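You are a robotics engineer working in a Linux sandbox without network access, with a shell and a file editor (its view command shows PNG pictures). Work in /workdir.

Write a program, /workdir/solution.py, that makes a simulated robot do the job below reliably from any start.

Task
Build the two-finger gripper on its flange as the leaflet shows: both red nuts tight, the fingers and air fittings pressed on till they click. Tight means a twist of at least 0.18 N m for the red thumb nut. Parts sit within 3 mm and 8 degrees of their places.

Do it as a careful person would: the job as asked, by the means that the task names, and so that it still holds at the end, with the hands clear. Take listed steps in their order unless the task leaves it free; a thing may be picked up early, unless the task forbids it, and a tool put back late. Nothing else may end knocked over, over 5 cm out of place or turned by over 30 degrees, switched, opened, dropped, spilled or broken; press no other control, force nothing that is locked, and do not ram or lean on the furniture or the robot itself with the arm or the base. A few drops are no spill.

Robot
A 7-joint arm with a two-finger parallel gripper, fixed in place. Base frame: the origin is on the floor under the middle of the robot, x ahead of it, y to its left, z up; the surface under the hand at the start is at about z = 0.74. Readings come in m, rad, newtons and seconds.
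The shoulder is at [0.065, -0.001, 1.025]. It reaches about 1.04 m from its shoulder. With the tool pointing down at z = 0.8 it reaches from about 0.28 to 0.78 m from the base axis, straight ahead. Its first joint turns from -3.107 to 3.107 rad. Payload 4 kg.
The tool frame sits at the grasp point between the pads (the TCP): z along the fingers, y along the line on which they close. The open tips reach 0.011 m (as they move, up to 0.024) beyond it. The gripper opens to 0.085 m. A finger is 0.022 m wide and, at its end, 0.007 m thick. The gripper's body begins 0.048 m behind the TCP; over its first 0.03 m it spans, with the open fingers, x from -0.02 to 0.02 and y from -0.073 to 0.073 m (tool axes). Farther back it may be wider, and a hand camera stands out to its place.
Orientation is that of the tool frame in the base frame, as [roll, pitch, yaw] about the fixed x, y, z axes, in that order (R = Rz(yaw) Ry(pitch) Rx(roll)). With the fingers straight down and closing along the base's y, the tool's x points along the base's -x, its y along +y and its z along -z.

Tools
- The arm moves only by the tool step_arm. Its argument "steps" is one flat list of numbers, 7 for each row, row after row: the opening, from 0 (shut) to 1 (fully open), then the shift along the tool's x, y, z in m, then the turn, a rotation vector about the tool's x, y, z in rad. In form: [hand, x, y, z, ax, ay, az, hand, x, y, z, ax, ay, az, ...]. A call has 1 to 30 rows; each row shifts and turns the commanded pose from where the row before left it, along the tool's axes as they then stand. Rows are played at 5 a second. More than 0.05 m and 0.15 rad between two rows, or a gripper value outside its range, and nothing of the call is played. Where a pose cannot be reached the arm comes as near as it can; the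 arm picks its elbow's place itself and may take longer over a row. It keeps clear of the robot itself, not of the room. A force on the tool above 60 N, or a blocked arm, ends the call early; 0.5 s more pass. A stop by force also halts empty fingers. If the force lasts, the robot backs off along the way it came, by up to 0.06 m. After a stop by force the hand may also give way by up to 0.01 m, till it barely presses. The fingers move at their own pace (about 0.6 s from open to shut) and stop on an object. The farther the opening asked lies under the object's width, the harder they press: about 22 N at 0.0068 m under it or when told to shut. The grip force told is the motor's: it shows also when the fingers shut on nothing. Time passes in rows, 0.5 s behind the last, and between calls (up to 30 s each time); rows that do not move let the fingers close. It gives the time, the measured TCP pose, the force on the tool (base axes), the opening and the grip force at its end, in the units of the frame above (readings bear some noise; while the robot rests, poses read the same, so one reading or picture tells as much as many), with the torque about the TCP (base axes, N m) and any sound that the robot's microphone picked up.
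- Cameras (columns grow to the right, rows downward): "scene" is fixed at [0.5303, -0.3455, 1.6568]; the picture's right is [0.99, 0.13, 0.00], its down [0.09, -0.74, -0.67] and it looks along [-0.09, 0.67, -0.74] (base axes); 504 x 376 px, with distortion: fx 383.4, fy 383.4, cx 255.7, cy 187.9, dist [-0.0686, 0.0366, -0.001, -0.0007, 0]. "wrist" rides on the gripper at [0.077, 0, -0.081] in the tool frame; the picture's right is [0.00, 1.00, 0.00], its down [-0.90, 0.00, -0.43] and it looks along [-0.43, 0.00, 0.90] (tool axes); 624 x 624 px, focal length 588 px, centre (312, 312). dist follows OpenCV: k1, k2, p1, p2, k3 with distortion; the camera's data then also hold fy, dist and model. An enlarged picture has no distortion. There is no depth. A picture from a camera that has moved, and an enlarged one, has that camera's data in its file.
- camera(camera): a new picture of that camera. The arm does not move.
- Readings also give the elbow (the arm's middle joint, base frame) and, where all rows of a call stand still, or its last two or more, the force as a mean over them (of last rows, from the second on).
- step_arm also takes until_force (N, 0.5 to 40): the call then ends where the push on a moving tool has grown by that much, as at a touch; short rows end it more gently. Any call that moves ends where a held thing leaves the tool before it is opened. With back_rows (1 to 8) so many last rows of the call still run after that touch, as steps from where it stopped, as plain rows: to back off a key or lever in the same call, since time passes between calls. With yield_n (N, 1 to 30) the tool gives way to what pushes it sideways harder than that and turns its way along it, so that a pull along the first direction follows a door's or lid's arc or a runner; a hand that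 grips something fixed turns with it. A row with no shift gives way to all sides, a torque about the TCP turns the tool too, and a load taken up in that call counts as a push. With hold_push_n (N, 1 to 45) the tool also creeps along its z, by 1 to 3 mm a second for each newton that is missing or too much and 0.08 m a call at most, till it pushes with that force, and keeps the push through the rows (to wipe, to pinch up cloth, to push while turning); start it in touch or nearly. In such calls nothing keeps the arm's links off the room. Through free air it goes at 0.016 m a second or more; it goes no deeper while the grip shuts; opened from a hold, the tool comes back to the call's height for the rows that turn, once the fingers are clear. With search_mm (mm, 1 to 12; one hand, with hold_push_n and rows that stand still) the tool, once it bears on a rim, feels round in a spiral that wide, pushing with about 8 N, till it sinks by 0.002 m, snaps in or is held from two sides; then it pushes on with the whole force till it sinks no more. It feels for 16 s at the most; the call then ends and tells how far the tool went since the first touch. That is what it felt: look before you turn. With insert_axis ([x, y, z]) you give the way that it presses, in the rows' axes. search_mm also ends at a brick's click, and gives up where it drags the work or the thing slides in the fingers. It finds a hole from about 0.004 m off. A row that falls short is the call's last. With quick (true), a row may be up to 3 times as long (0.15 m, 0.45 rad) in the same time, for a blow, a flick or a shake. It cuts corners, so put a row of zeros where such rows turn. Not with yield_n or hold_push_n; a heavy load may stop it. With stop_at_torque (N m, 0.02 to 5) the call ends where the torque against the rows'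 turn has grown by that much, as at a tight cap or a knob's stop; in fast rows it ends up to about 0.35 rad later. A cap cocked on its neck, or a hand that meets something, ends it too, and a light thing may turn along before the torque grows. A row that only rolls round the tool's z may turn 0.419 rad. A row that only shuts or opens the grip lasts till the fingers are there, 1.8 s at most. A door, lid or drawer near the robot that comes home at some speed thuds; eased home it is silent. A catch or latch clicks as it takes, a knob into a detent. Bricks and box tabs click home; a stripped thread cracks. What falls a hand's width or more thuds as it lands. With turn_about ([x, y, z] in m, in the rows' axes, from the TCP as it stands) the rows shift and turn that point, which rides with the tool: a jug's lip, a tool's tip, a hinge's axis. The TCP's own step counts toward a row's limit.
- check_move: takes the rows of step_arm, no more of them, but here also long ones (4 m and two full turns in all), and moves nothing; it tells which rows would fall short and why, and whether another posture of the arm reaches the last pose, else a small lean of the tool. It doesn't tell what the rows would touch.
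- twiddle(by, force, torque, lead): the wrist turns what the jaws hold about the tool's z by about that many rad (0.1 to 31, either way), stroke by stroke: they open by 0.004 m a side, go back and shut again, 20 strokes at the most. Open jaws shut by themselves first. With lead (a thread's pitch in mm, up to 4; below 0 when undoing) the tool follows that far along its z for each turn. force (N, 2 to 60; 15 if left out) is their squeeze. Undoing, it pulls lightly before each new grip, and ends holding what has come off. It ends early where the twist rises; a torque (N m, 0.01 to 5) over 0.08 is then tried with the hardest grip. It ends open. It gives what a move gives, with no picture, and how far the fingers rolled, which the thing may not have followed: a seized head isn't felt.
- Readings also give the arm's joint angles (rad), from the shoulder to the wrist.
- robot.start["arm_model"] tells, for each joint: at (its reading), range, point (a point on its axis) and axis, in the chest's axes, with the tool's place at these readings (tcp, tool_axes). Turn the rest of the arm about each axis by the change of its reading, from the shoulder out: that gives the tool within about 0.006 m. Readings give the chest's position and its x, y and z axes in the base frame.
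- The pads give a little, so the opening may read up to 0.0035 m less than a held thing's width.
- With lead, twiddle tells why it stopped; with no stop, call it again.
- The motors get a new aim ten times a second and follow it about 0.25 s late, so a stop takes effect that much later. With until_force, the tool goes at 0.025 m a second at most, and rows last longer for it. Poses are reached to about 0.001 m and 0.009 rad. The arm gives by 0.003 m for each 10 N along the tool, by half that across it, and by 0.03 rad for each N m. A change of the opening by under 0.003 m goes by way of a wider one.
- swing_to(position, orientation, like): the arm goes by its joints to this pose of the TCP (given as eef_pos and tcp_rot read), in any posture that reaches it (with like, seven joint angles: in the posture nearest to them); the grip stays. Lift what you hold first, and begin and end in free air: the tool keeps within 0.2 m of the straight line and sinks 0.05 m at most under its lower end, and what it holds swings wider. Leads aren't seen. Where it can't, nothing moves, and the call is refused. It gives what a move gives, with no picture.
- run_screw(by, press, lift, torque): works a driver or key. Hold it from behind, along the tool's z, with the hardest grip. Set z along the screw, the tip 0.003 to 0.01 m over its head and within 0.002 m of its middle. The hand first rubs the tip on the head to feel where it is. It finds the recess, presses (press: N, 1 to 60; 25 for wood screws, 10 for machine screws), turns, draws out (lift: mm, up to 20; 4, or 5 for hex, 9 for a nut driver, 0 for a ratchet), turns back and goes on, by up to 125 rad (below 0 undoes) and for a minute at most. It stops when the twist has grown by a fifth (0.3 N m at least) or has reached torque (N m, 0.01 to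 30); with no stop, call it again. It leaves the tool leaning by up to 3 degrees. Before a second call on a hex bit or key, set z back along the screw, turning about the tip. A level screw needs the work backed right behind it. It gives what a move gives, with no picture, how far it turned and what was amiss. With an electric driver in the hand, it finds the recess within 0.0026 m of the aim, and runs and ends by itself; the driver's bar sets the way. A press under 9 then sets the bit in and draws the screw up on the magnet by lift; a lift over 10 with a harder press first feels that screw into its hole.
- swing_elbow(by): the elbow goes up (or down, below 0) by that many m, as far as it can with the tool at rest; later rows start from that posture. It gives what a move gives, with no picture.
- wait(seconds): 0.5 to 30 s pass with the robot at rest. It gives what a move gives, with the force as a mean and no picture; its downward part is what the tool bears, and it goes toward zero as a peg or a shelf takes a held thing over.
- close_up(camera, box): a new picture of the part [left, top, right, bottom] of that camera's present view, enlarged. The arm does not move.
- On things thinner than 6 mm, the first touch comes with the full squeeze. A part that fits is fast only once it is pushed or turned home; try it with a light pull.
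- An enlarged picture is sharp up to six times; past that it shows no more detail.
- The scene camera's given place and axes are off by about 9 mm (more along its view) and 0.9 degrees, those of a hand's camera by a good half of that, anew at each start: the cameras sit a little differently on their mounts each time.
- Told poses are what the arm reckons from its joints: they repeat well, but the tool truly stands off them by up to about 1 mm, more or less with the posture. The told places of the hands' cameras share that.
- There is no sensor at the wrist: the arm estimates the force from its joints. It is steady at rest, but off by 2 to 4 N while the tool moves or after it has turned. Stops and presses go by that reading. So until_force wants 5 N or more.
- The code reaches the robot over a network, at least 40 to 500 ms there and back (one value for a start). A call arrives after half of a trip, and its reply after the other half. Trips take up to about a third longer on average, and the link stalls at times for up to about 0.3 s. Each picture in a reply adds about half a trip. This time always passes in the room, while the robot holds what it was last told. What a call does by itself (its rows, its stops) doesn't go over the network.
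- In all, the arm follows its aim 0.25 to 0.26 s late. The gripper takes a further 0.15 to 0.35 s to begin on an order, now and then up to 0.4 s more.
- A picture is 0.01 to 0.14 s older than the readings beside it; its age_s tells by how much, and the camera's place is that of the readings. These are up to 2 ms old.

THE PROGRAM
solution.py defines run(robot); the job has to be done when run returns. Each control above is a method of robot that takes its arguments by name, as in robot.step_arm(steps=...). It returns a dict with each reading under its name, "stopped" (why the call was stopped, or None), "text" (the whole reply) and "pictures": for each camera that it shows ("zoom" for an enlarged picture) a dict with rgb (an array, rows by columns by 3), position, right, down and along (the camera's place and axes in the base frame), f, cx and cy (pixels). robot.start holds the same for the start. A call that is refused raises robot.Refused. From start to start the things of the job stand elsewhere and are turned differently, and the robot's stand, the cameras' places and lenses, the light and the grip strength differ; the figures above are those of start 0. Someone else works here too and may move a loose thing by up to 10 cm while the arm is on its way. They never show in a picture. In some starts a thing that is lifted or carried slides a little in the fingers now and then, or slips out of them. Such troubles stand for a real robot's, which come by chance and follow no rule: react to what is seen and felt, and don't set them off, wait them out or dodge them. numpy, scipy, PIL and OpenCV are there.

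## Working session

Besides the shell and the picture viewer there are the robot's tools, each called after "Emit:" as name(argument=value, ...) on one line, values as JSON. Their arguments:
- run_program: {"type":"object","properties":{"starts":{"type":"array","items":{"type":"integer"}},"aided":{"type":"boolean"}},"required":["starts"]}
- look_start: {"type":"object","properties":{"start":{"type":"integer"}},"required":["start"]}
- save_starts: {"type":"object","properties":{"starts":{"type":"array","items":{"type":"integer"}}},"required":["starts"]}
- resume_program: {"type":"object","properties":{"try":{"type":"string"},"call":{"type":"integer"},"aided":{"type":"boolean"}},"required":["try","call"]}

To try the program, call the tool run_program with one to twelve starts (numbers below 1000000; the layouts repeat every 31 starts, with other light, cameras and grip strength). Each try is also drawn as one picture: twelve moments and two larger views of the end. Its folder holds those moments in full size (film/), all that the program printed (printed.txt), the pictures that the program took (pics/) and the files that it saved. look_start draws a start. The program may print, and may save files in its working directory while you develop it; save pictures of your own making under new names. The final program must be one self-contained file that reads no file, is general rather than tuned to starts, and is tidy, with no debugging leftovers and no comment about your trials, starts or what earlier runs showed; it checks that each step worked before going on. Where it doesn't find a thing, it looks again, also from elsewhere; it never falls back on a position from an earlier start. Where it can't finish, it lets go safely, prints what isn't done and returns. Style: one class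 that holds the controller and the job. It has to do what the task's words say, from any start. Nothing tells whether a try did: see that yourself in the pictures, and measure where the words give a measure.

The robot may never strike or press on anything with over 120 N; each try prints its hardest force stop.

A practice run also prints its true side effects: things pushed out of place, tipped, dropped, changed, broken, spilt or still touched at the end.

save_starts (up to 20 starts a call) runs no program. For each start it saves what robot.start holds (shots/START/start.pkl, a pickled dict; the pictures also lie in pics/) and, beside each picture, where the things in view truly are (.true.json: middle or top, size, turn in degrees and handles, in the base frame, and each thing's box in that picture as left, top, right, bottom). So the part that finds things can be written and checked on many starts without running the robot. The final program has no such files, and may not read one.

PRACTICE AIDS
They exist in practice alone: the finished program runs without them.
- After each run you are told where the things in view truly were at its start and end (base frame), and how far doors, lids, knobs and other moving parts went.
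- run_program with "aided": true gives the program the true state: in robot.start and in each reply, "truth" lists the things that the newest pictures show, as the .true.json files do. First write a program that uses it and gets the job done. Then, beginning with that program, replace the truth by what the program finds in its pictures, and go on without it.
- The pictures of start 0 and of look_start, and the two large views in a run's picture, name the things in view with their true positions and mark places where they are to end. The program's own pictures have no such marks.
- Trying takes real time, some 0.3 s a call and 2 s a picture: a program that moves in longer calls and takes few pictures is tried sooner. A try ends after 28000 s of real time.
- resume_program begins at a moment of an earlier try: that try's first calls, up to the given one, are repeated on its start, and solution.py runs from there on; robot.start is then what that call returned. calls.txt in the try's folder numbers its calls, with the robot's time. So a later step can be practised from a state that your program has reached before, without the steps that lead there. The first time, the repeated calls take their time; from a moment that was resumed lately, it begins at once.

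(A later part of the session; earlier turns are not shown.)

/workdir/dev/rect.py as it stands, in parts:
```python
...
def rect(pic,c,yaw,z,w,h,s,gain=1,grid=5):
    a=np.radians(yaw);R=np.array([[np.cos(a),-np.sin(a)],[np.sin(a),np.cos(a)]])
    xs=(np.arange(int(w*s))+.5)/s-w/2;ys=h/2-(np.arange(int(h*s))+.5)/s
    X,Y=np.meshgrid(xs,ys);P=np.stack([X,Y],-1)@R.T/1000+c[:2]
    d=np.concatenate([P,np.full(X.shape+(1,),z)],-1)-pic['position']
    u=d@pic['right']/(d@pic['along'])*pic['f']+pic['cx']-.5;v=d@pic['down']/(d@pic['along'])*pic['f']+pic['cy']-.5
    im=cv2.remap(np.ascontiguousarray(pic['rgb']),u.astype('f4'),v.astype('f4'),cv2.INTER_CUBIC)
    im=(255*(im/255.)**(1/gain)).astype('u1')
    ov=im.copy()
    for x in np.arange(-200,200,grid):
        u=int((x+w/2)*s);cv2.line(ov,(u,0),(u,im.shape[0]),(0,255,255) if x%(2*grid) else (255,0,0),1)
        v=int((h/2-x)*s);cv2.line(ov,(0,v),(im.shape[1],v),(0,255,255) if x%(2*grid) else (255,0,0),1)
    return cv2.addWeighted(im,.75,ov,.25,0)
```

View /tmp/m.png

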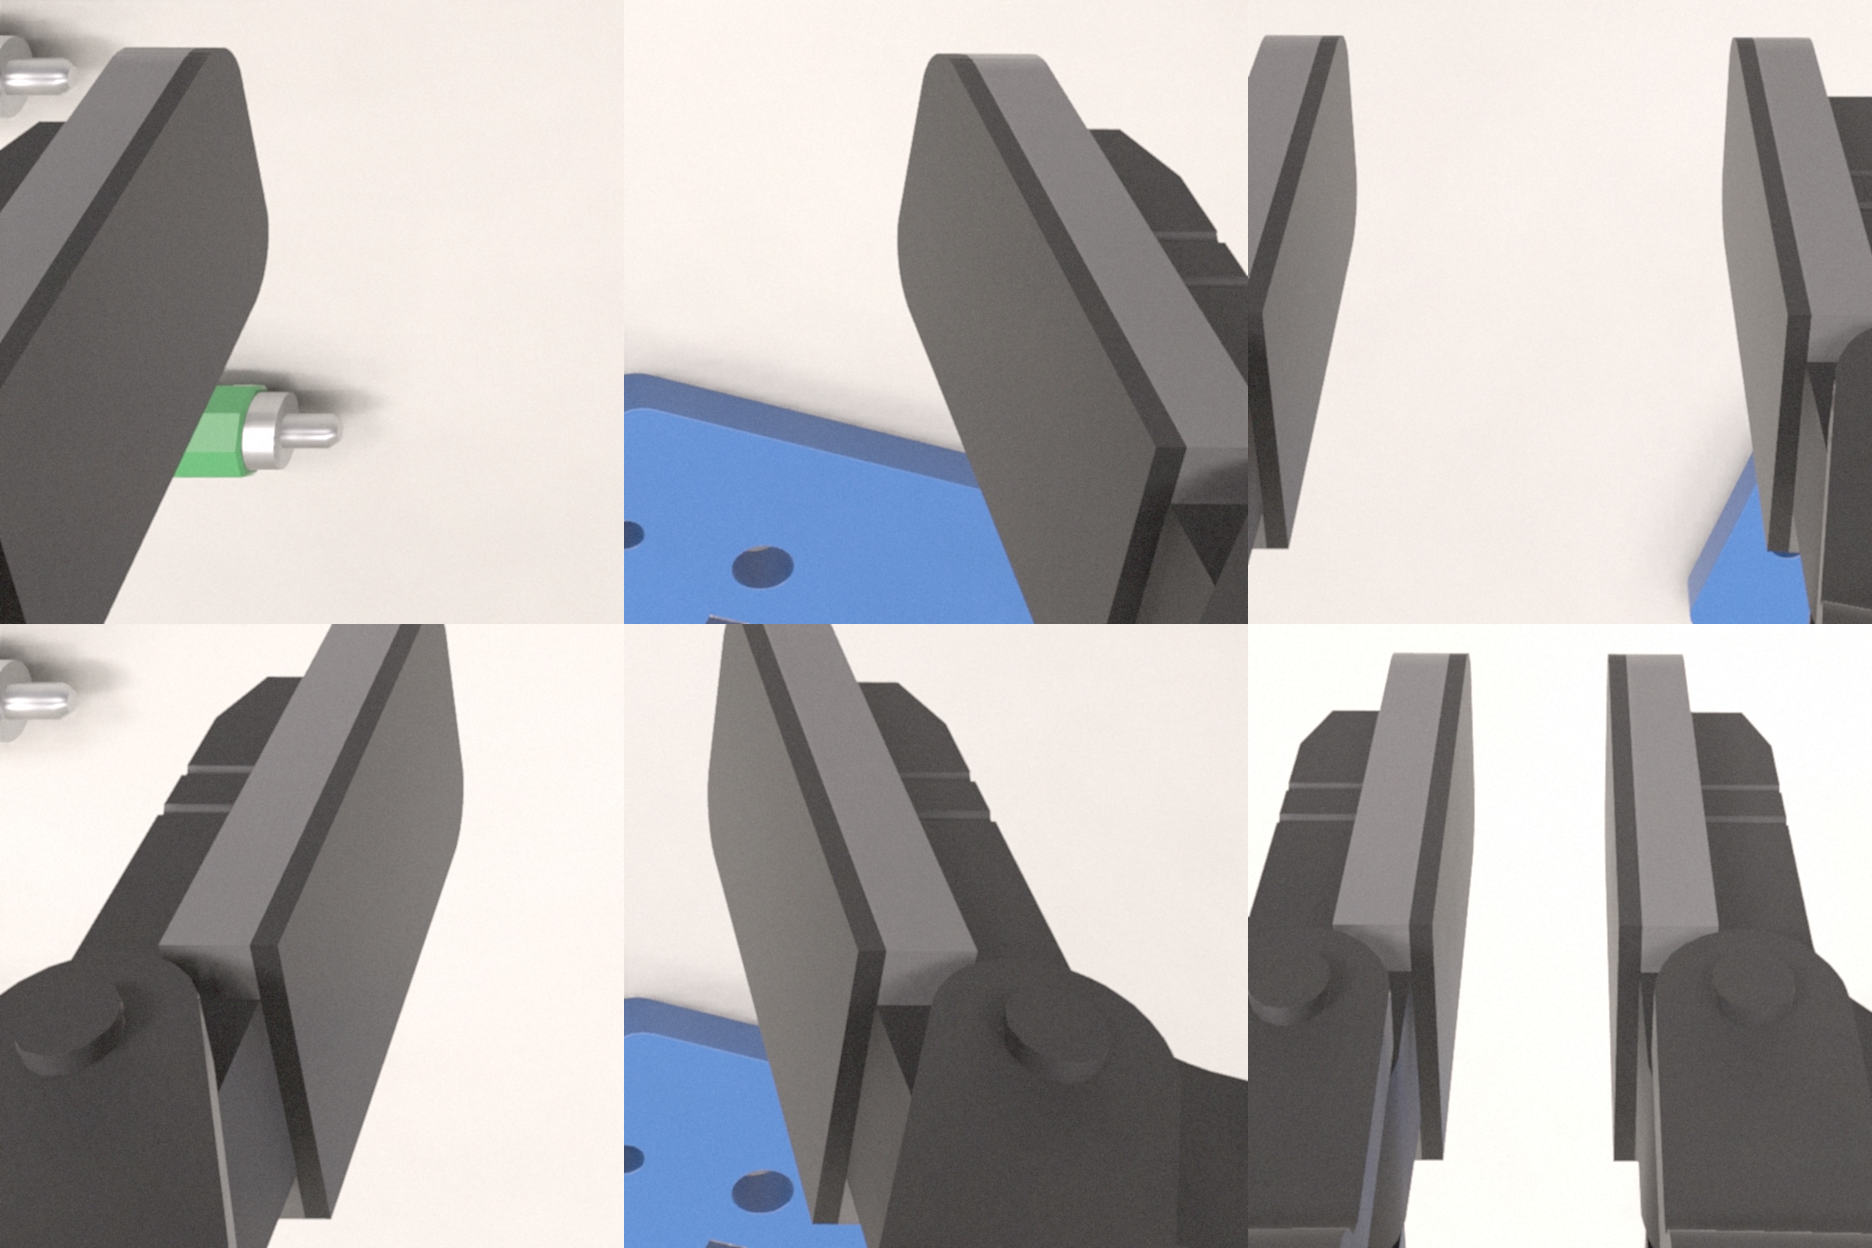

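```bash
cd /workdir; cat > dev/a_head.py <<'EOF'
"""Builds the two-finger gripper on its flange, in the order of the leaflet.

Every thing is a small solid model whose edges are fitted to pictures of the
wrist camera. Lengths are in mm, angles in rad, poses are 4 x 4 matrices.
"""
from types import SimpleNamespace as Record

import cv2
import numpy as np
from scipy import ndimage
from scipy.spatial import ConvexHull
from scipy.spatial.transform import Rotation

DEG = np.pi / 180
UP = np.array([0.0, 0.0, 1.0])


# ------------------------------------------------------------------ poses

def pose(x=0.0, y=0.0, z=0.0, yaw=0.0):
    c, s = np.cos(yaw), np.sin(yaw)
    return np.array([[c, -s, 0, x], [s, c, 0, y], [0, 0, 1, z], [0, 0, 0, 1.0]])


def frame(axes, origin=(0, 0, 0)):
    out = np.eye(4)
    out[:3, :3], out[:3, 3] = axes, origin
    return out


def turn(vector):
    return frame(Rotation.from_rotvec(vector).as_matrix())


def turn_between(a, b):
    """The rotation vector that takes pose a to pose b, in the axes both are given in."""
    return Rotation.from_matrix(b[:3, :3] @ a[:3, :3].T).as_rotvec()


def inverse(a):
    return frame(a[:3, :3].T, -a[:3, :3].T @ a[:3, 3])


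def apply(a, points):
    return np.asarray(points, float) @ a[:3, :3].T + a[:3, 3]


def yaw_of(a):
    return np.arctan2(a[1, 0], a[0, 0])


def wrap(angle, period=2 * np.pi):
    return (angle + period / 2) % period - period / 2


def unit(v):
    return v / np.maximum(np.linalg.norm(v, axis=-1, keepdims=True), 1e-9)


EOF
cat > dev/b_solid.py <<'EOF'
# ----------------------------------------------------------- solid models

def disc(diameter, x=0.0, y=0.0, sides=32):
    a = np.arange(sides) * 2 * np.pi / sides
    radius = diameter / 2 * (1 + 3.3 / sides ** 2 if sides > 6 else 1)
    return np.c_[x + radius * np.cos(a), y + radius * np.sin(a)]


def plate(x0, x1, y0, y1, radius=0.0):
    corners = [(x1 - radius, y1 - radius), (x0 + radius, y1 - radius),
               (x0 + radius, y0 + radius), (x1 - radius, y0 + radius)]
    if not radius:
        return np.array(corners, float)
    arc = np.linspace(0, np.pi / 2, 6)
    return np.vstack([np.c_[x + radius * np.cos(arc + i * np.pi / 2), y + radius * np.sin(arc + i * np.pi / 2)]
                      for i, (x, y) in enumerate(corners)])


def inset(outline, by):
    side = unit(np.roll(outline, -1, 0) - outline)[:, ::-1] * [-1, 1]
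    before = np.roll(side, 1, 0)
    return outline + by * (side + before) / (1 + (side * before).sum(1, keepdims=True))


def prism(outline, z0, z1, colour=None, foot=0.0, head=0.0, at=np.eye(4)):
    """Convex pieces over an outline, chamfered by foot and head. Without a colour it is a cavity."""
    levels = [(foot, z0)] * bool(foot) + [(0, z0 + foot), (0, z1 - head)] + [(head, z1)] * bool(head)
    rings = [apply(at, np.c_[inset(outline, by), np.full(len(outline), z)]) for by, z in levels]
    return [(low, high, colour) for low, high in zip(rings, rings[1:])]


def solid(pieces, spacing=0.7):
    """Prepares pieces (later ones override earlier ones) for ray casting, and samples their edges."""
    planes, first, edges = [], [], []
    for low, high, _ in pieces:
        low_next, high_next = np.roll(low, -1, 0), np.roll(high, -1, 0)
        sides = unit(np.cross(low_next - low, high - low))
        axis = unit(np.cross(low[1] - low[0], low[2] - low[1]))
        first.append(sum(map(len, planes)))
        normals = np.vstack([sides, axis, -axis])
        planes.append(np.c_[normals, (normals * np.vstack([low, high[0], low[0]])).sum(1)])
        edges += [np.stack([low, low_next, sides, sides], 1), np.stack([high, high_next, sides, sides], 1),
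                  np.stack([low, high, sides, np.roll(sides, 1, 0)], 1)]
        edges[-3][:, 3], edges[-2][:, 3] = -axis, axis
    edges = np.vstack(edges)
    corners = np.vstack([np.vstack(p[:2]) for p in pieces if p[2]])
    model = Record(planes=np.vstack(planes).astype("f4"), first=np.array(first),
                   colours=np.array([p[2] or "" for p in pieces] + [""]),
                   hull=corners[ConvexHull(corners).vertices], middle=(corners.min(0) + corners.max(0)) / 2)
    model.radius = np.linalg.norm(model.hull - model.middle, axis=1).max()
    length = np.linalg.norm(edges[:, 1] - edges[:, 0], axis=1)
    count = np.ceil(length / spacing).astype(int)
    which = np.repeat(np.arange(len(edges)), count)
    share = np.concatenate([(np.arange(n) + 0.5) / n for n in count])
    start, end, face_a, face_b = edges[which].transpose(1, 0, 2)
    points, along = start + share[:, None] * (end - start), unit(end - start)
    smooth = (face_a * face_b).sum(1) > 0.9

    # An edge is real unless the material all round it is flat and of one colour.
    a = (np.arange(12) + 0.5) * np.pi / 6
    across = np.cross(along, face_a)
    circle = points[:, None] + 0.08 * (np.cos(a)[:, None] * face_a[:, None] + np.sin(a)[:, None] * across[:, None])
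    around = np.vstack([colour_at(model, part) for part in np.array_split(circle, len(circle) // 500 + 1)])
    filled = (around != "").sum(1)
    changes = (around != np.roll(around, 1, 1)).sum(1)
    real = (filled > 0) & (filled < 12) & ((filled != 6) | (changes > 2) | smooth)
    keep = np.random.default_rng(0).permutation(np.flatnonzero(real & ~smooth))
    model.sharp = Record(points=points[keep], along=along[keep], hollow=filled[keep] > 6)
    keep = np.random.default_rng(0).permutation(np.flatnonzero(real & smooth))
    model.round = Record(points=points[keep], along=along[keep], face_a=face_a[keep], face_b=face_b[keep])
    return model


def last_piece(inside):
    """The index of the last true entry along the last axis, or -1."""
    return (inside * np.arange(1, inside.shape[-1] + 1, dtype="i1")).max(-1) - 1


def colour_at(model, points):
    height = points.astype("f4") @ model.planes[:, :3].T - model.planes[:, 3]
    return model.colours[last_piece(np.maximum.reduceat(height, model.first, axis=-1) < 0)]


def cast(model, place, eye, rays):
    """Distance and colour of the first material that unit rays from eye meet."""
    eye, rays = apply(inverse(place), eye), rays @ place[:3, :3]
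    distance, colour = np.full(len(rays), np.inf), np.full(len(rays), "", model.colours.dtype)
    near = np.flatnonzero(np.linalg.norm(np.cross(rays, model.middle - eye), axis=1) < model.radius)
    if len(near):
        slope = rays[near].astype("f4") @ model.planes[:, :3].T + np.float32(1e-9)
        reach = (model.planes[:, 3] - model.planes[:, :3] @ eye.astype("f4")) / slope
        enter = np.maximum.reduceat(np.where(slope < 0, reach, 0), model.first, axis=1)
        leave = np.minimum.reduceat(np.where(slope > 0, reach, 1e6), model.first, axis=1)
        material = model.colours != ""
        trial = np.where(material[:-1], enter, leave) + 0.01
        piece = last_piece((enter[:, None] < trial[..., None]) & (trial[..., None] < leave[:, None]))
        trial[~material[piece]] = np.inf
        rows, best = np.arange(len(near)), trial.argmin(1)
        distance[near] = trial[rows, best]
        colour[near] = np.where(np.isfinite(distance[near]), model.colours[piece[rows, best]], "")
    return distance, colour


EOF
cat > dev/d_vision.py <<'EOF'
# ---------------------------------------------------------------- pictures

def view_of(picture, mount=np.eye(4)):
    """A picture with its camera's pose; mount corrects the told pose of the camera."""
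    axes = Rotation.from_matrix(np.c_[picture["right"], picture["down"], picture["along"]]).as_matrix()
    return Record(rgb=np.asarray(picture["rgb"], "f4"), f=picture["f"], blurred={},
                  centre=np.array([picture["cx"], picture["cy"]]) - 0.5,
                  camera=frame(axes, np.array(picture["position"]) * 1000) @ mount)


def project(view, points):
    local = apply(inverse(view.camera), points)
    return view.f * local[..., :2] / np.maximum(local[..., 2:], 1.0) + view.centre


def rays_of(view, pixels):
    flat = (np.asarray(pixels, float) - view.centre) / view.f
    return unit(np.concatenate([flat, np.ones_like(flat[..., :1])], -1) @ view.camera[:3, :3].T)


def on_plane(view, pixels, z):
    rays, eye = rays_of(view, pixels), view.camera[:3, 3]
    return eye + rays * (z - eye[2]) / np.minimum(rays[..., 2:], -0.05)


def within(view, pixels, margin=0):
    return ((pixels >= margin) & (pixels <= np.array(view.rgb.shape[1::-1]) - 1 - margin)).all(-1)


def blurred(view, sigma):
    if sigma not in view.blurred:
        view.blurred[sigma] = cv2.GaussianBlur(view.rgb, (0, 0), sigma)
    return view.blurred[sigma]


def sample(image, pixels):
    pixels = pixels.astype("f4")
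    return cv2.remap(image, pixels[..., 0], pixels[..., 1], cv2.INTER_LINEAR, borderMode=cv2.BORDER_REPLICATE)


def seen_edges(model, place, view, others=(), most=500, tolerance=0.25):
    """Edge points and directions of a model (in its own axes) that the view shows."""
    eye = view.camera[:3, 3]
    sight = model.round.points - apply(inverse(place), eye)
    rim = (sight * model.round.face_a).sum(1) * (sight * model.round.face_b).sum(1) < 0
    points = np.vstack([model.sharp.points, model.round.points[rim]])
    along = np.vstack([model.sharp.along, model.round.along[rim]])
    world = apply(place, points)
    rays = unit(world - eye)
    slanted = np.linalg.norm(np.cross(along @ place[:3, :3].T, rays), axis=1) > 0.25
    keep = np.flatnonzero(within(view, project(view, world), 3) & slanted)
    keep = keep[np.unique(np.linspace(0, len(keep) - 1, min(len(keep), 2 * most)).astype(int))]
    for body, at in [(model, place), *others]:
        free = cast(body, at, eye, rays[keep])[0] > np.linalg.norm(world[keep] - eye, axis=1) - tolerance
        keep = keep[free]
    return points[keep], along[keep]


def edge_normals(view, world, along):
    pixels = project(view, world)
    return pixels, unit(project(view, world + 0.1 * along) - pixels)[:, ::-1] * [1, -1]


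def edge_peaks(view, pixels, normals, step, reach=9):
    """Offsets (px) and strengths (0 to 1) of the sharp steps of colour across each edge point."""
    offsets = np.arange(-reach - 2, reach + 3) * step
    line = pixels[:, None] + offsets[:, None] * normals[:, None]
    image, tangent = blurred(view, 0.7 * step), normals[:, None, ::-1] * [1, -1]
    profile = sum(sample(image, line + k * step * tangent) for k in (-1.5, 0, 1.5)) / 3
    change = np.linalg.norm(profile[:, 2:] - profile[:, :-2], axis=2)
    left, top, right = change[:, :-2], change[:, 1:-1], change[:, 2:]
    peak = (top > left) & (top >= right) & within(view, line[:, 2:-2], 1)
    bend = np.maximum(2 * top - left - right, 1e-6)
    sharp = np.maximum(np.minimum(top, 3 * bend) - 3.5 / np.sqrt(step), 0)
    strength = peak * sharp / (sharp + 3 + 0.08 * profile[:, 2:-2].mean(2))
    return offsets[2:-2] + np.where(peak, 0.5 * step * (right - left) / bend, 0), strength


def nearest_peak(offsets, strength, predicted, width):
    miss = offsets - predicted[:, None]
    weight = strength * np.exp(-0.5 * (miss / width) ** 2)
    rows, best = np.arange(len(miss)), weight.argmax(1)
    return miss[rows, best], weight[rows, best]


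def fit(model, place, views, others=(), slack=2.0, spread=(5, 5, 1, 0.2 * DEG, 0.2 * DEG, 10 * DEG),
        axes=np.eye(3), prior=None, most=500):
    """Fits the model's edges to the views, from a pose that is up to slack mm off.

    spread holds the deviations (three shifts, three turns, in axes) from the prior pose to expect.
    The result has the pose, the share of the edges that were found (score), their count and the
    uncertainty that is left.
    """
    prior = place if prior is None else prior
    stiffness = 1 / np.square(spread)
    scales = [v.f / np.linalg.norm(apply(place, model.middle) - v.camera[:3, 3]) for v in views]
    stages = int(np.clip(np.ceil(np.log2(slack * max(scales) / 4)), 0, 4))
    result = Record(place=place, score=0.0, count=0, doubt=np.array(spread, float))
    for stage in [*range(stages, -1, -1), 0]:
        data = []
        for view, scale in zip(views, scales):
            step = 2.0 ** max(0, round(stage + np.log2(scale / max(scales))))
            points, along = seen_edges(model, place, view, others, most)
            if len(points):
                pixels, normals = edge_normals(view, apply(place, points), along @ place[:3, :3].T)
                data.append((view, step, points, pixels, normals, *edge_peaks(view, pixels, normals, step)))
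        if not data:
            return result
        for width in (1.5, 1.0, 0.8) if result.count and not stage else (4, 3, 2.2, 1.6, 1.2, 1.0):
            middle = apply(place, model.middle)
            normal = np.diag(stiffness)
            pull = -stiffness * np.r_[(middle - apply(prior, model.middle)) @ axes, turn_between(prior, place) @ axes]
            found = []
            for view, step, points, pixels, normals, offsets, strength in data:
                world = apply(place, points)
                now = project(view, world)
                predicted = ((now - pixels) * normals).sum(1)
                miss, weight = nearest_peak(offsets, strength, predicted, width * step)
                found.append(np.minimum(1, 3 * nearest_peak(offsets, strength, predicted, 1.2 * step)[1]))
                depth = (world - view.camera[:3, 3]) @ view.camera[:3, 2]
                shift = np.c_[view.f * normals, -((now - view.centre) * normals).sum(1)] / depth[:, None]
                shift = shift @ view.camera[:3, :3].T
                rows = np.c_[shift @ axes, np.cross(world - middle, shift) @ axes]
                weight = weight * min(1, 40 / len(points)) / (0.6 * width * step) ** 2
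                normal = normal + rows.T @ (weight[:, None] * rows)
                pull = pull + rows.T @ (weight * miss)
            change = np.linalg.solve(normal, pull)
            place = pose(*(middle + axes @ change[:3])) @ turn(axes @ change[3:]) @ pose(*-middle) @ place
        found = np.concatenate(found)
        result = Record(place=place, score=found.mean(), count=len(found), doubt=np.sqrt(np.diag(np.linalg.inv(normal))))
    return result


EOF
cat > dev/pm.py <<'EOF'
# parametric models for measuring
import numpy as np
for f in ('a_head','b_solid','d_vision'): exec(open(f'/workdir/dev/{f}.py').read())
HALF=pose(yaw=np.pi)
def cover(h=8.,r=6.,w=29.,dd=10.8,xd=42.,ds=7.,xs=68.,s0=6.,s1=46.,t0=14.,t1=23.5):
    P=prism(plate(-80,80,-w,w,r),0,h,'blue')
    for at in (np.eye(4),HALF):
        P+=prism(disc(dd,xd),-1,h+1,at=at)+prism(disc(ds,xs),-1,h+1,at=at)+prism(plate(s0,s1,t0,t1),-1,h+1,at=at)
    return P
def housing(h=18.,r=6.,w=29.,lx=48.,ly=56.,lr=5.,dd=10.8,xd=42.,ds=7.,xs=68.,s0=34.5,s1=46.7,t0=9.8,t1=23.4,fl=6.5,dp=29.4,da=7.2,ha=17.5,ca=1.,xf=34.,yf=43.,df=9.,dn=13.,zd=6.,zf=10.,zn=4.):
    P=prism(plate(-80,80,-w,w,r),0,h,'pale')+prism(plate(-lx,lx,-ly,-20,lr),0,h,'pale')
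    P+=prism(disc(dp),fl,h+1)
    for at in (np.eye(4),HALF):
        P+=prism(disc(dd,xd),zd,h+1,at=at)+prism(disc(ds,xs),-1,h+1,at=at)+prism(plate(-s0,s1,t0,t1),fl,h+1,at=at)
    P+=prism(disc(df,xf,-yf),zf,h+1)+prism(disc(df,-xf,-yf),zf,h+1)+prism(disc(dn,0,-yf),zn,h+1)
    return P+prism(disc(da),3,ha,'pale',head=ca)
def pinion(h=11.,dr=19.,db=8.1,ro=13.7,w0=1.3,w1=1.35,r1=11.5,w2=0.4):
    P=prism(disc(dr),0,h,'brass')
    for k in range(12):
        P+=prism(np.array([(9,-w0),(r1,-w1),(ro,-w2),(ro,w2),(r1,w1),(9,w0)]),0,h,'brass',at=pose(yaw=k*np.pi/6))
    return P+prism(disc(db),-1,h+1)
def rack(h=11.,w=4.1,tt=8.2,w0=2.4,w1=.6,x0=0.,pc=20.5,pl=9.,pw=4.,ph=20.,pch=.8,gl=6.,gw=3.,H=30.,gch=1.2):
    P=prism(plate(-30,30,-w,w),0,h,'steel')
    for k in range(8):
        x=x0+(k-3.5)*2*np.pi
        P+=prism(np.array([(x-w1,-tt),(x+w1,-tt),(x+w0,-w),(x-w0,-w)]),0,h,'steel')
    return P+prism(plate(pc-pl,pc+pl,-pw,pw),h,ph,'steel',head=pch)+prism(plate(pc-gl,pc+gl,-gw,gw),ph,H,'steel',head=gch)
def dowel(d=10.,h=19.5,c=1.1,cf=1.1): return prism(disc(d),0,h,'black',foot=cf,head=c)
def tip(w=10.,r=2.,h=18.): return prism(plate(-w,w,-w,w,r),0,h,'orange')
def sensor(d0=12.,d1=13.,z1=23.,h=34.,c=1.4,cf=1.): return prism(disc(d0),0,z1,'steel',foot=cf)+prism(disc(d1),z1,h,'green',head=c)
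def finger(w=10.,y0=8.,y1=27.,r=2.,h=9.,hw=6.5,hy=18.7,hl=3.5,u=8.,uh=39.,g=5.,H=49.,gc=1.2):
    return prism(plate(-w,w,-y0,y1,r),0,h,'black')+prism(plate(-hw,hw,hy-hl,hy+hl),-1,h+1)+prism(plate(-u,u,-u,u,.8),h,uh,'black')+prism(plate(-g,g,-g,g),uh,H,'black',head=gc)
def nut(d=25.6,z0=3.,h=15.,db=6.4,dc=14.): return prism(disc(dc),0,z0,'red')+prism(disc(d),z0,h,'red')+prism(disc(db),-1,h+1)
def fitting(d0=8.,z0=8.,dh=16.,z1=16.,d1=12.,z2=24.,d2=13.,h=29.,db=4.4):
    return prism(disc(d0),0,z0,'brass',foot=.8)+prism(disc(dh,sides=6),z0,z1,'brass')+prism(disc(d1),z1,z2,'brass')+prism(disc(d2),z2,h,'blue')+prism(disc(db),z2,h+1)
def flange(l=100.,y0=69.,y1=41.,h=14.,ds=6.,zs=35.,H=50.,cs=1.,bx=91.,by0=60.,by1=32.,bd=9.,bh=1.):
    P=prism(plate(-l,l,-y0,y1),-h,0,'slate')
    for x in (-68,68): P+=prism(disc(ds,x),0,zs-h,'black')+prism(disc(ds,x),zs-h,H-h,'steel',head=cs)
    for x in (-bx,bx):
        for y in (-by0,by1): P+=prism(disc(bd,x,y),0,bh,'black')
    return P
def draw(view,items,gamma=0.7):
    im=(255*(view.rgb/255)**gamma).astype('u1').copy()
    for i,(m,T) in enumerate(items):
        p,_=seen_edges(m,T,view,[it for j,it in enumerate(items) if j!=i],most=1500)
        for u in project(view,apply(T,p)):
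            if 0<=u[0]<im.shape[1]-1 and 0<=u[1]<im.shape[0]-1: cv2.circle(im,(int(u[0]*16),int(u[1]*16)),12,(255,0,255),-1,cv2.LINE_AA,4)
    return im
def sheet(ims,cols=3,out='/tmp/m.png',size=None):
    if size: ims=[cv2.resize(i,(size,size),interpolation=cv2.INTER_AREA) for i in ims]
    ims=list(ims)+[np.zeros_like(ims[0])]*(-len(ims)%cols)
    cv2.imwrite(out,np.vstack([np.hstack(ims[i:i+cols]) for i in range(0,len(ims),cols)])[...,::-1])
EOF
cat > dev/t1.py <<'EOF'
from pm import *
import pickle,time
from scipy.optimize import least_squares
t=time.time();m=solid(cover());print(time.time()-t,len(m.sharp.points))
out={}
for run in ('009_start2','009_start6'):
    L=pickle.load(open(f'/workdir/runs/{run}/log.pkl','rb'))
    tr=[t for t in L[0][4] if t['name']=='gripper cover'][0]
    T0=pose(tr['centre'][0]*1000,tr['centre'][1]*1000,740,tr['yaw']*DEG)
    obs=[];ims=[]
    for l in L[:8]:
        v=view_of(l[2]);t=time.time()
        r=fit(m,T0,[v],slack=12,spread=(10,10,5,1*DEG,1*DEG,5*DEG))
        r=fit(m,r.place,[v],slack=1,spread=(10,10,5,1*DEG,1*DEG,5*DEG))
        print(np.round(r.place[:3,3],1),np.round(turn_between(T0,r.place)/DEG,2),round(r.score,2),r.count,np.round(r.doubt,3),time.time()-t)
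        H=frame(Rotation.from_euler('xyz',l[1]['tcp_rot']).as_matrix(),np.array(l[1]['eef_pos'])*1000)
        obs.append((v.camera,H,inverse(v.camera)@r.place));ims.append(draw(v,[(m,r.place)]))
    def tw(x): return pose(*x[:3])@turn(x[3:6])
    for use in (0,1):
        base=np.eye(4) if use==0 else inverse(obs[0][1])@obs[0][0]
        def res(x):
            W=T0@tw(x[6:]);return np.concatenate([np.r_[(o[use]@base@tw(x)@o[2])[:3,3]-W[:3,3],100*turn_between(W,o[use]@base@tw(x)@o[2])] for o in obs])
        s=least_squares(res,np.zeros(12));print(use,np.round(s.x[:3],2),np.round(s.x[3:6]/DEG,2),np.round(s.x[6:9],2),np.round(s.x[9:]/DEG,2));print(np.round(s.fun.reshape(-1,6),2))
        if use==0: out[run]=tw(s.x)
pickle.dump(out,open('/tmp/mounts.pkl','wb'))
sheet(ims[:4],2)
EOF
cd dev; python3 t1.py
```

```text
0.04460954666137695 1320
[604.4 220.7 727.2] [ 0.34 -0.31 -0.3 ] 0.98 518 [0.081 0.046 0.211 0.007 0.004 0.001] 0.11853671073913574
[599.2 228.2 727.2] [ 0.46  0.1  -0.35] 0.89 623 [0.081 0.077 0.261 0.007 0.003 0.001] 0.11139321327209473
[599.2 228.3 727.3] [ 0.53  0.1  -0.33] 0.89 623 [0.08  0.076 0.26  0.007 0.003 0.001] 0.11549949645996094
[599.2 228.3 727.4] [ 0.43  0.09 -0.31] 0.87 623 [0.081 0.077 0.261 0.007 0.003 0.001] 0.11170482635498047
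[603.8 221.2 726.4] [ 0.65 -1.32 -0.23] 0.94 528 [0.275 0.111 0.681 0.011 0.007 0.002] 0.06822705268859863
[598.  206.1 727.8] [ 0.09 -0.34 -0.22] 0.99 642 [0.138 0.12  0.187 0.004 0.005 0.003] 0.0942533016204834
[599.3 219.5 723.9] [ 0.12 -0.16 -0.4 ] 1.0 474 [0.134 0.068 0.189 0.009 0.007 0.001] 0.0860297679901123
[598.6 226.1 725.4] [ 0.91  0.18 -0.44] 0.91 633 [0.125 0.073 0.27  0.009 0.005 0.002] 0.09119915962219238
0 [  1.65  -4.89 -17.7 ] [ 0.13 -0.18 -0.31] [0.76 0.13 0.81] [-0.09  0.31 -0.1 ]
[[ 0.04 -0.08  0.09 -0.33 -0.06  0.01]
 [ 0.14  0.01  0.05  0.02  0.26 -0.08]
 [ 0.12  0.13  0.13  0.13  0.25 -0.04]
 [ 0.15  0.13  0.18 -0.04  0.24 -0.02]
 [-0.64 -0.28 -0.84  0.23 -1.84  0.13]
 [ 0.26 -0.13  0.51 -0.26  0.41  0.14]
 [ 0.01  0.22  0.17 -0.56  0.24 -0.  ]
 [-0.08 -0.   -0.28  0.8   0.51 -0.14]]
1 [  0.06  -4.31 -16.53] [ 0.26  0.13 -0.63] [ 0.5   0.35 -0.57] [-0.2   0.27  0.28]
[[ 0.4  -0.14  0.44 -0.31  0.1   0.08]
 [ 0.02  0.22  0.01  0.04  0.22  0.  ]
 [ 0.03 -0.01 -0.02 -0.03  0.28 -0.01]
 [-0.   -0.02  0.03 -0.21  0.25  0.02]
 [-0.54 -0.41 -0.76  0.21 -1.99 -0.08]
 [ 0.14 -0.01  0.07 -0.33  0.31  0.01]
 [-0.04  0.22  0.27 -0.32  0.35  0.09]
 [ 0.01  0.15 -0.05  0.95  0.48 -0.13]]
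[606. 176. 736.] [ 0.27 -0.37 -0.21] 0.99 628 [0.075 0.123 0.144 0.004 0.004 0.002] 0.0920562744140625
[606.2 179.5 736.4] [ 0.67 -0.05 -0.11] 0.99 627 [0.102 0.082 0.208 0.005 0.003 0.002] 0.09125494956970215
[606.3 179.3 736.3] [ 0.7  -0.04 -0.12] 0.99 627 [0.102 0.083 0.207 0.005 0.004 0.002] 0.09222722053527832
[606.3 179.3 736.3] [ 0.71 -0.06 -0.12] 0.99 627 [0.101 0.082 0.207 0.005 0.003 0.002] 0.09390950202941895
[607.3 177.8 735.9] [ 0.25 -0.33 -0.12] 0.99 641 [0.19  0.176 0.432 0.008 0.007 0.004] 0.06280875205993652
[599.6 178.3 738. ] [-2.81 -1.55 -0.1 ] 0.85 529 [0.081 0.135 0.263 0.005 0.009 0.001] 0.05928444862365723
[604.3 176.5 735.3] [ 0.05 -0.43 -0.23] 0.99 474 [0.084 0.153 0.157 0.006 0.008 0.001] 0.05892372131347656
[605.5 178.6 735.1] [ 1.31 -1.43 -0.25] 0.99 657 [0.081 0.104 0.233 0.006 0.007 0.001] 0.09191775321960449
0 [ 5.23  5.46 -2.63] [ 1.4  -0.24 -0.87] [ 2.54 -0.71 -1.33] [0.55 0.63 0.58]
[[ 1.25 -0.78  0.02  0.09  0.96 -0.19]
 [-0.34  0.34  0.36 -0.04 -0.08 -0.01]
 [-0.25  0.17  0.28  0.02 -0.07 -0.04]
 [-0.32  0.17  0.27  0.03 -0.09 -0.03]
 [-0.31 -0.78 -1.65  0.05  1.02 -0.05]
 [ 0.19  0.91  1.82 -1.87 -0.99  0.05]
 [ 0.05 -0.24 -0.68  0.14  0.99  0.08]
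 [-0.25  0.21 -0.41  1.57 -1.74  0.2 ]]
1 [ 4.94  5.99 -1.26] [ 1.52 -0.04 -1.03] [ 2.23 -0.9  -2.78] [0.63 0.61 0.72]
[[ 1.4   0.02  0.27  0.23  1.08 -0.03]
 [-0.41  0.13  0.12 -0.16  0.04  0.  ]
 [-0.28  0.11  0.1  -0.09 -0.06 -0.05]
 [-0.32  0.2   0.08 -0.09 -0.1  -0.05]
 [-0.27 -0.84 -1.43  0.02  0.87 -0.17]
 [-0.04  0.72  1.61 -1.85 -1.01 -0.02]
 [ 0.11 -0.27 -0.36  0.29  0.94  0.  ]
 [-0.19 -0.08 -0.38  1.65 -1.77  0.31]]
```

```bash
cd /workdir/dev; cat >> d_vision.py <<'EOF'
def edge_maps(view, step):
    """For eight directions, how much of a sharp edge there is near each pixel of a view shrunk by step."""
    if ("maps", step) not in view.blurred:
        small = cv2.resize(view.rgb, None, fx=1 / step, fy=1 / step, interpolation=cv2.INTER_AREA)
        fine, wide = cv2.GaussianBlur(small, (0, 0), 0.8), cv2.GaussianBlur(small, (0, 0), 2.5)
        detail = fine - 0.8 * wide
        dx, dy = cv2.Sobel(detail, -1, 1, 0) / 4, cv2.Sobel(detail, -1, 0, 1) / 4
        xx, xy, yy = (dx * dx).sum(2), (dx * dy).sum(2), (dy * dy).sum(2)
        angle = np.arctan2(2 * xy, xx - yy) / 2
        sharp = np.sqrt(xx + yy)
        crest = sharp > 0.6 * cv2.dilate(sharp, np.ones((5, 5)))
        sharp = np.maximum(sharp - 3 / np.sqrt(step), 0)
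        strength = crest * sharp / (sharp + 2 + 0.04 * fine.mean(2))
        maps = [strength * np.cos(angle - k * np.pi / 8) ** 8 for k in range(8)]
        view.blurred["maps", step] = np.array([0.3 * m + 0.7 * cv2.dilate(m, np.ones((3, 3))) for m in maps], "f4")
    return view.blurred["maps", step]


def search(model, places, view, reach, grain=1.0, others=(), level=True, keep=3):
    """Tries each pose shifted by up to reach mm, in steps of about grain mm: the best few poses.

    A level shift keeps the height; otherwise it is across the line of sight.
    """
    eye = view.camera[:3, 3]
    scale = view.f / np.linalg.norm(apply(places[0], model.middle) - eye)
    step = int(np.clip(round(grain * scale), 1, 12))
    span = int(np.ceil(reach * scale / step))
    maps = np.pad(edge_maps(view, step), ((0, 0), (span, span), (span, span)))
    windows = np.lib.stride_tricks.sliding_window_view(maps, (2 * span + 1, 2 * span + 1), (1, 2))
    found = []
    for place in places:
        points, along = seen_edges(model, place, view, others, most=120)
        if len(points) < 12:
            continue
        pixels, normals = edge_normals(view, apply(place, points), along @ place[:3, :3].T)
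        u, v = np.minimum((pixels + 0.5) // step, np.array(windows.shape[2:0:-1]) - 1).astype(int).T
        direction = np.round(np.arctan2(normals[:, 1], normals[:, 0]) * 8 / np.pi).astype(int) % 8
        score = windows[direction, v, u].sum(0) / (len(points) + 8)
        shift = (np.array(np.unravel_index(score.argmax(), score.shape))[::-1] - span) * step
        middle = apply(place, model.middle)
        pixel = project(view, middle) + shift
        moved = on_plane(view, pixel, middle[2]) if level else eye + rays_of(view, pixel) * np.linalg.norm(middle - eye)
        found.append((score.max(), pose(*(moved - middle)) @ place))
    return [place for _, place in sorted(found, key=lambda f: -f[0])[:keep]]


EOF
cat >> pm.py <<'EOF'
def tipz(g,z0=11.): return z0+np.sqrt(57.5**2-(g/2-5.5)**2)-44
def pads(g=85.,w=11.,L=37.5,r=5.,t1=1.4,t2=6.5,y0=0.,z0=11.):
    z=tipz(g,z0)
    o=np.vstack([plate(-w,w,z-30,z,r)[:12],[(-w,z-L),(w,z-L)]])
    A=frame(np.array([[1,0,0],[0,0,-1],[0,1,0.]]))
    P=[]
    for at in (A,HALF@A):
        P+=prism(o,g/2+y0,g/2+y0+t1,'black',at=at)+prism(o,g/2+y0+t1,g/2+y0+t2,'slate',at=at)
    return P
def links(g):
    z=tipz(g)
    P=[]
    for at in (np.eye(4),HALF):
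        P+=prism(plate(-7,7,g/2+6.5,g/2+14),z-38,z-2,'black',at=at)+prism(plate(-19.5,19.5,g/2+1,g/2+35),z-80,z-40,'black',at=at)
    return P
def hand_of(l): return frame(Rotation.from_euler('xyz',l['tcp_rot']).as_matrix(),np.array(l['eef_pos'])*1000)
from scipy.optimize import least_squares
import inspect,pickle,time
def tw(x): return pose(*x[:3])@turn(x[3:6])
def edge_table(pieces):
    E=[]
    for low,high,_ in pieces:
        E+=[np.stack([low,np.roll(low,-1,0)],1),np.stack([high,np.roll(high,-1,0)],1),np.stack([low,high],1)]
    return np.vstack(E)
def param_fit(fn,obs,fixed=(),iters=4,psig=1.0,init={},reach=9):
    """obs: list of dict(views, place, kw, others, spread). free pose per obs, shared params"""
    sig=inspect.signature(fn).parameters
    par={k:init.get(k,v.default) for k,v in sig.items()}
    names=[k for k in par if k not in fixed and k not in obs[0].get('kw',{})]
    x0=np.array([par[k] for k in names]);x=x0.copy()
    for o in obs: o['prior']=o['place']
    for it in range(iters):
        rowsA=[];rowsb=[];n=len(names)
        data=[]
        for j,o in enumerate(obs):
            mk=lambda xx:fn(**{**par,**dict(zip(names,xx)),**o.get('kw',{})})
            m=solid(mk(x));o['model']=m
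            E=edge_table(mk(x));dE=[(edge_table(mk(x+1e-3*np.eye(n)[i]))-E)/1e-3 for i in range(n)]
            for v in o['views']:
                p,al=seen_edges(m,o['place'],v,o.get('others',()),most=600)
                d=E[:,1]-E[:,0];t=np.clip(((p[:,None]-E[None,:,0])*d).sum(2)/(d*d).sum(1),0,1)
                k=np.linalg.norm(E[None,:,0]+t[...,None]*d-p[:,None],axis=2).argmin(1);t=t[np.arange(len(p)),k][:,None]
                T=o['place'];W=apply(T,p);px,nr=edge_normals(v,W,al@T[:3,:3].T)
                sc=v.f/np.linalg.norm(W.mean(0)-v.camera[:3,3])
                step=max(1,round(sc/ (5 if it<iters-3 else 12)))*1.0 if it<iters-1 else 1.0
                off,st=edge_peaks(v,px,nr,step,reach)
                J=np.zeros((len(p),n+6*len(obs)))
                f=lambda dW:((project(v,W+1e-3*dW)-px)*nr).sum(1)/1e-3
                for i in range(n): J[:,i]=f((dE[i][k,0]*(1-t)+dE[i][k,1]*t)@T[:3,:3].T)
                for i in range(3):
                    J[:,n+6*j+i]=f(np.eye(3)[i]);J[:,n+6*j+3+i]=f(np.cross(np.eye(3)[i],W-T[:3,3]))
                data.append((J,off,st,step))
        S=np.r_[np.full(n,psig),np.concatenate([o['spread'] for o in obs])]
        cur=np.r_[x-x0,np.concatenate([np.r_[o['place'][:3,3]-o['prior'][:3,3],turn_between(o['prior'],o['place'])] for o in obs])]
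        dx=np.zeros(len(S))
        for width in ((4,3,2.2,1.6,1.2,1.0) if it<iters-1 else (2,1.5,1,1)):
            N=np.diag(1/S**2);b=-(cur+dx)/S**2;sc=[]
            for J,off,st,step in data:
                miss,w=nearest_peak(off,st,J@dx,width*step);sc.append(np.minimum(1,3*w).mean());w=w*0.2/(0.6*width*step)**2
                N=N+J.T@(w[:,None]*J);b=b+J.T@(w*miss)
            dx+=np.linalg.solve(N,b)
        x=x+dx[:n]
        for j,o in enumerate(obs):
            d=dx[n+6*j:n+6*j+6];T=o['place'];o['place']=frame(turn(d[3:])[:3,:3]@T[:3,:3],T[:3,3]+d[:3])
    sd=np.sqrt(np.diag(np.linalg.inv(N)))
    print(fn.__name__,', '.join(f'{k}={a:.2f}'+('?' if s>0.15 else '') for k,a,s in zip(names,x,sd)),'scores',np.round(sc,2))
    return dict(zip(names,x))
EOF
cat > t2.py <<'EOF'
from pm import *
obs=[];ims=[];Hs=[]
for run in ('009_start2','009_start6'):
    L=pickle.load(open(f'/workdir/runs/{run}/log.pkl','rb'))
    T=None
    hl=[l for l in L if l[0]=='hand']
    for l in hl:
        if l[3] is not None: continue
        g=l[1]['finger_gap']*1000;H=hand_of(l[1]);v=view_of(l[2]);m=solid(pads(g));k=solid(links(g))
        vs=[v]+[view_of(q[3]) for q in hl if q[1] is l[1] and q[3] is not None]
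        if T is None:
            t=time.time()
            P=search(m,[pose(*(d*v.camera[:3,2]))@H for d in range(-30,31,3)],v,15,0.7,level=False)
            rs=[fit(m,p,[v],spread=(5,5,5,1*DEG,1*DEG,1*DEG)) for p in P]
            print([round(r.score,2) for r in rs],time.time()-t)
            T=inverse(H)@max(rs,key=lambda r:r.score).place
        r=fit(m,H@T,vs,others=[(k,H@T)],spread=(5,5,5,1*DEG,1*DEG,1*DEG))
        obs.append(dict(views=vs[1:],place=r.place,kw=dict(g=g),others=[(k,r.place)],spread=(5,5,5,1*DEG,1*DEG,1*DEG),H=H,run=run))
p=param_fit(pads,obs,fixed=('z0',))
p=param_fit(pads,obs,fixed=('z0','w'),init={**p,'w':11.})
for o in obs:
    v=o['views'][0];M=inverse(v.camera)@o['H']@inverse(o['place'])@v.camera
    print(o['kw'],np.round(M[:3,3],2),np.round(turn_between(np.eye(4),M)/DEG,2))
sheet([draw(o['views'][-1],[(o['model'],o['place'])]+o['others']) for o in (obs[0],obs[2],obs[5],obs[7])],2)
EOF
python3 t2.py
```

```text
[np.float64(0.98), np.float64(0.98), np.float64(0.74)] 0.09546399116516113
[np.float64(0.99), np.float64(0.99), np.float64(0.99)] 0.0970306396484375
pads w=10.98, L=37.40, r=4.93, t1=1.54, t2=6.58, y0=0.01 scores [0.98 0.99 1.   0.99 0.98 0.98 0.99 0.99 1.   1.   0.99 0.98]
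pads L=37.44, r=4.95, t1=1.54, t2=6.58, y0=0.04 scores [0.98 0.99 1.   0.99 0.98 0.98 0.99 0.99 1.   1.   0.99 0.97]
{'g': 85.2} [  0.98  -5.04 -16.55] [ 0.13 -0.08 -0.35]
{'g': 60.0} [  0.97  -4.82 -16.2 ] [ 0.22 -0.08 -0.36]
{'g': 34.0} [  0.95  -4.45 -15.98] [ 0.36 -0.07 -0.37]
{'g': 13.2} [  0.97  -4.77 -16.61] [ 0.29 -0.08 -0.37]
{'g': 85.3} [ 2.71  1.14 -4.66] [ 0.64 -0.01 -0.22]
{'g': 59.2} [ 2.81  1.23 -4.31] [ 0.69 -0.04 -0.22]
{'g': 34.4} [ 2.82  0.88 -4.66] [ 0.58 -0.04 -0.22]
{'g': 12.4} [ 2.87  0.42 -5.17] [ 0.41 -0.05 -0.22]
```

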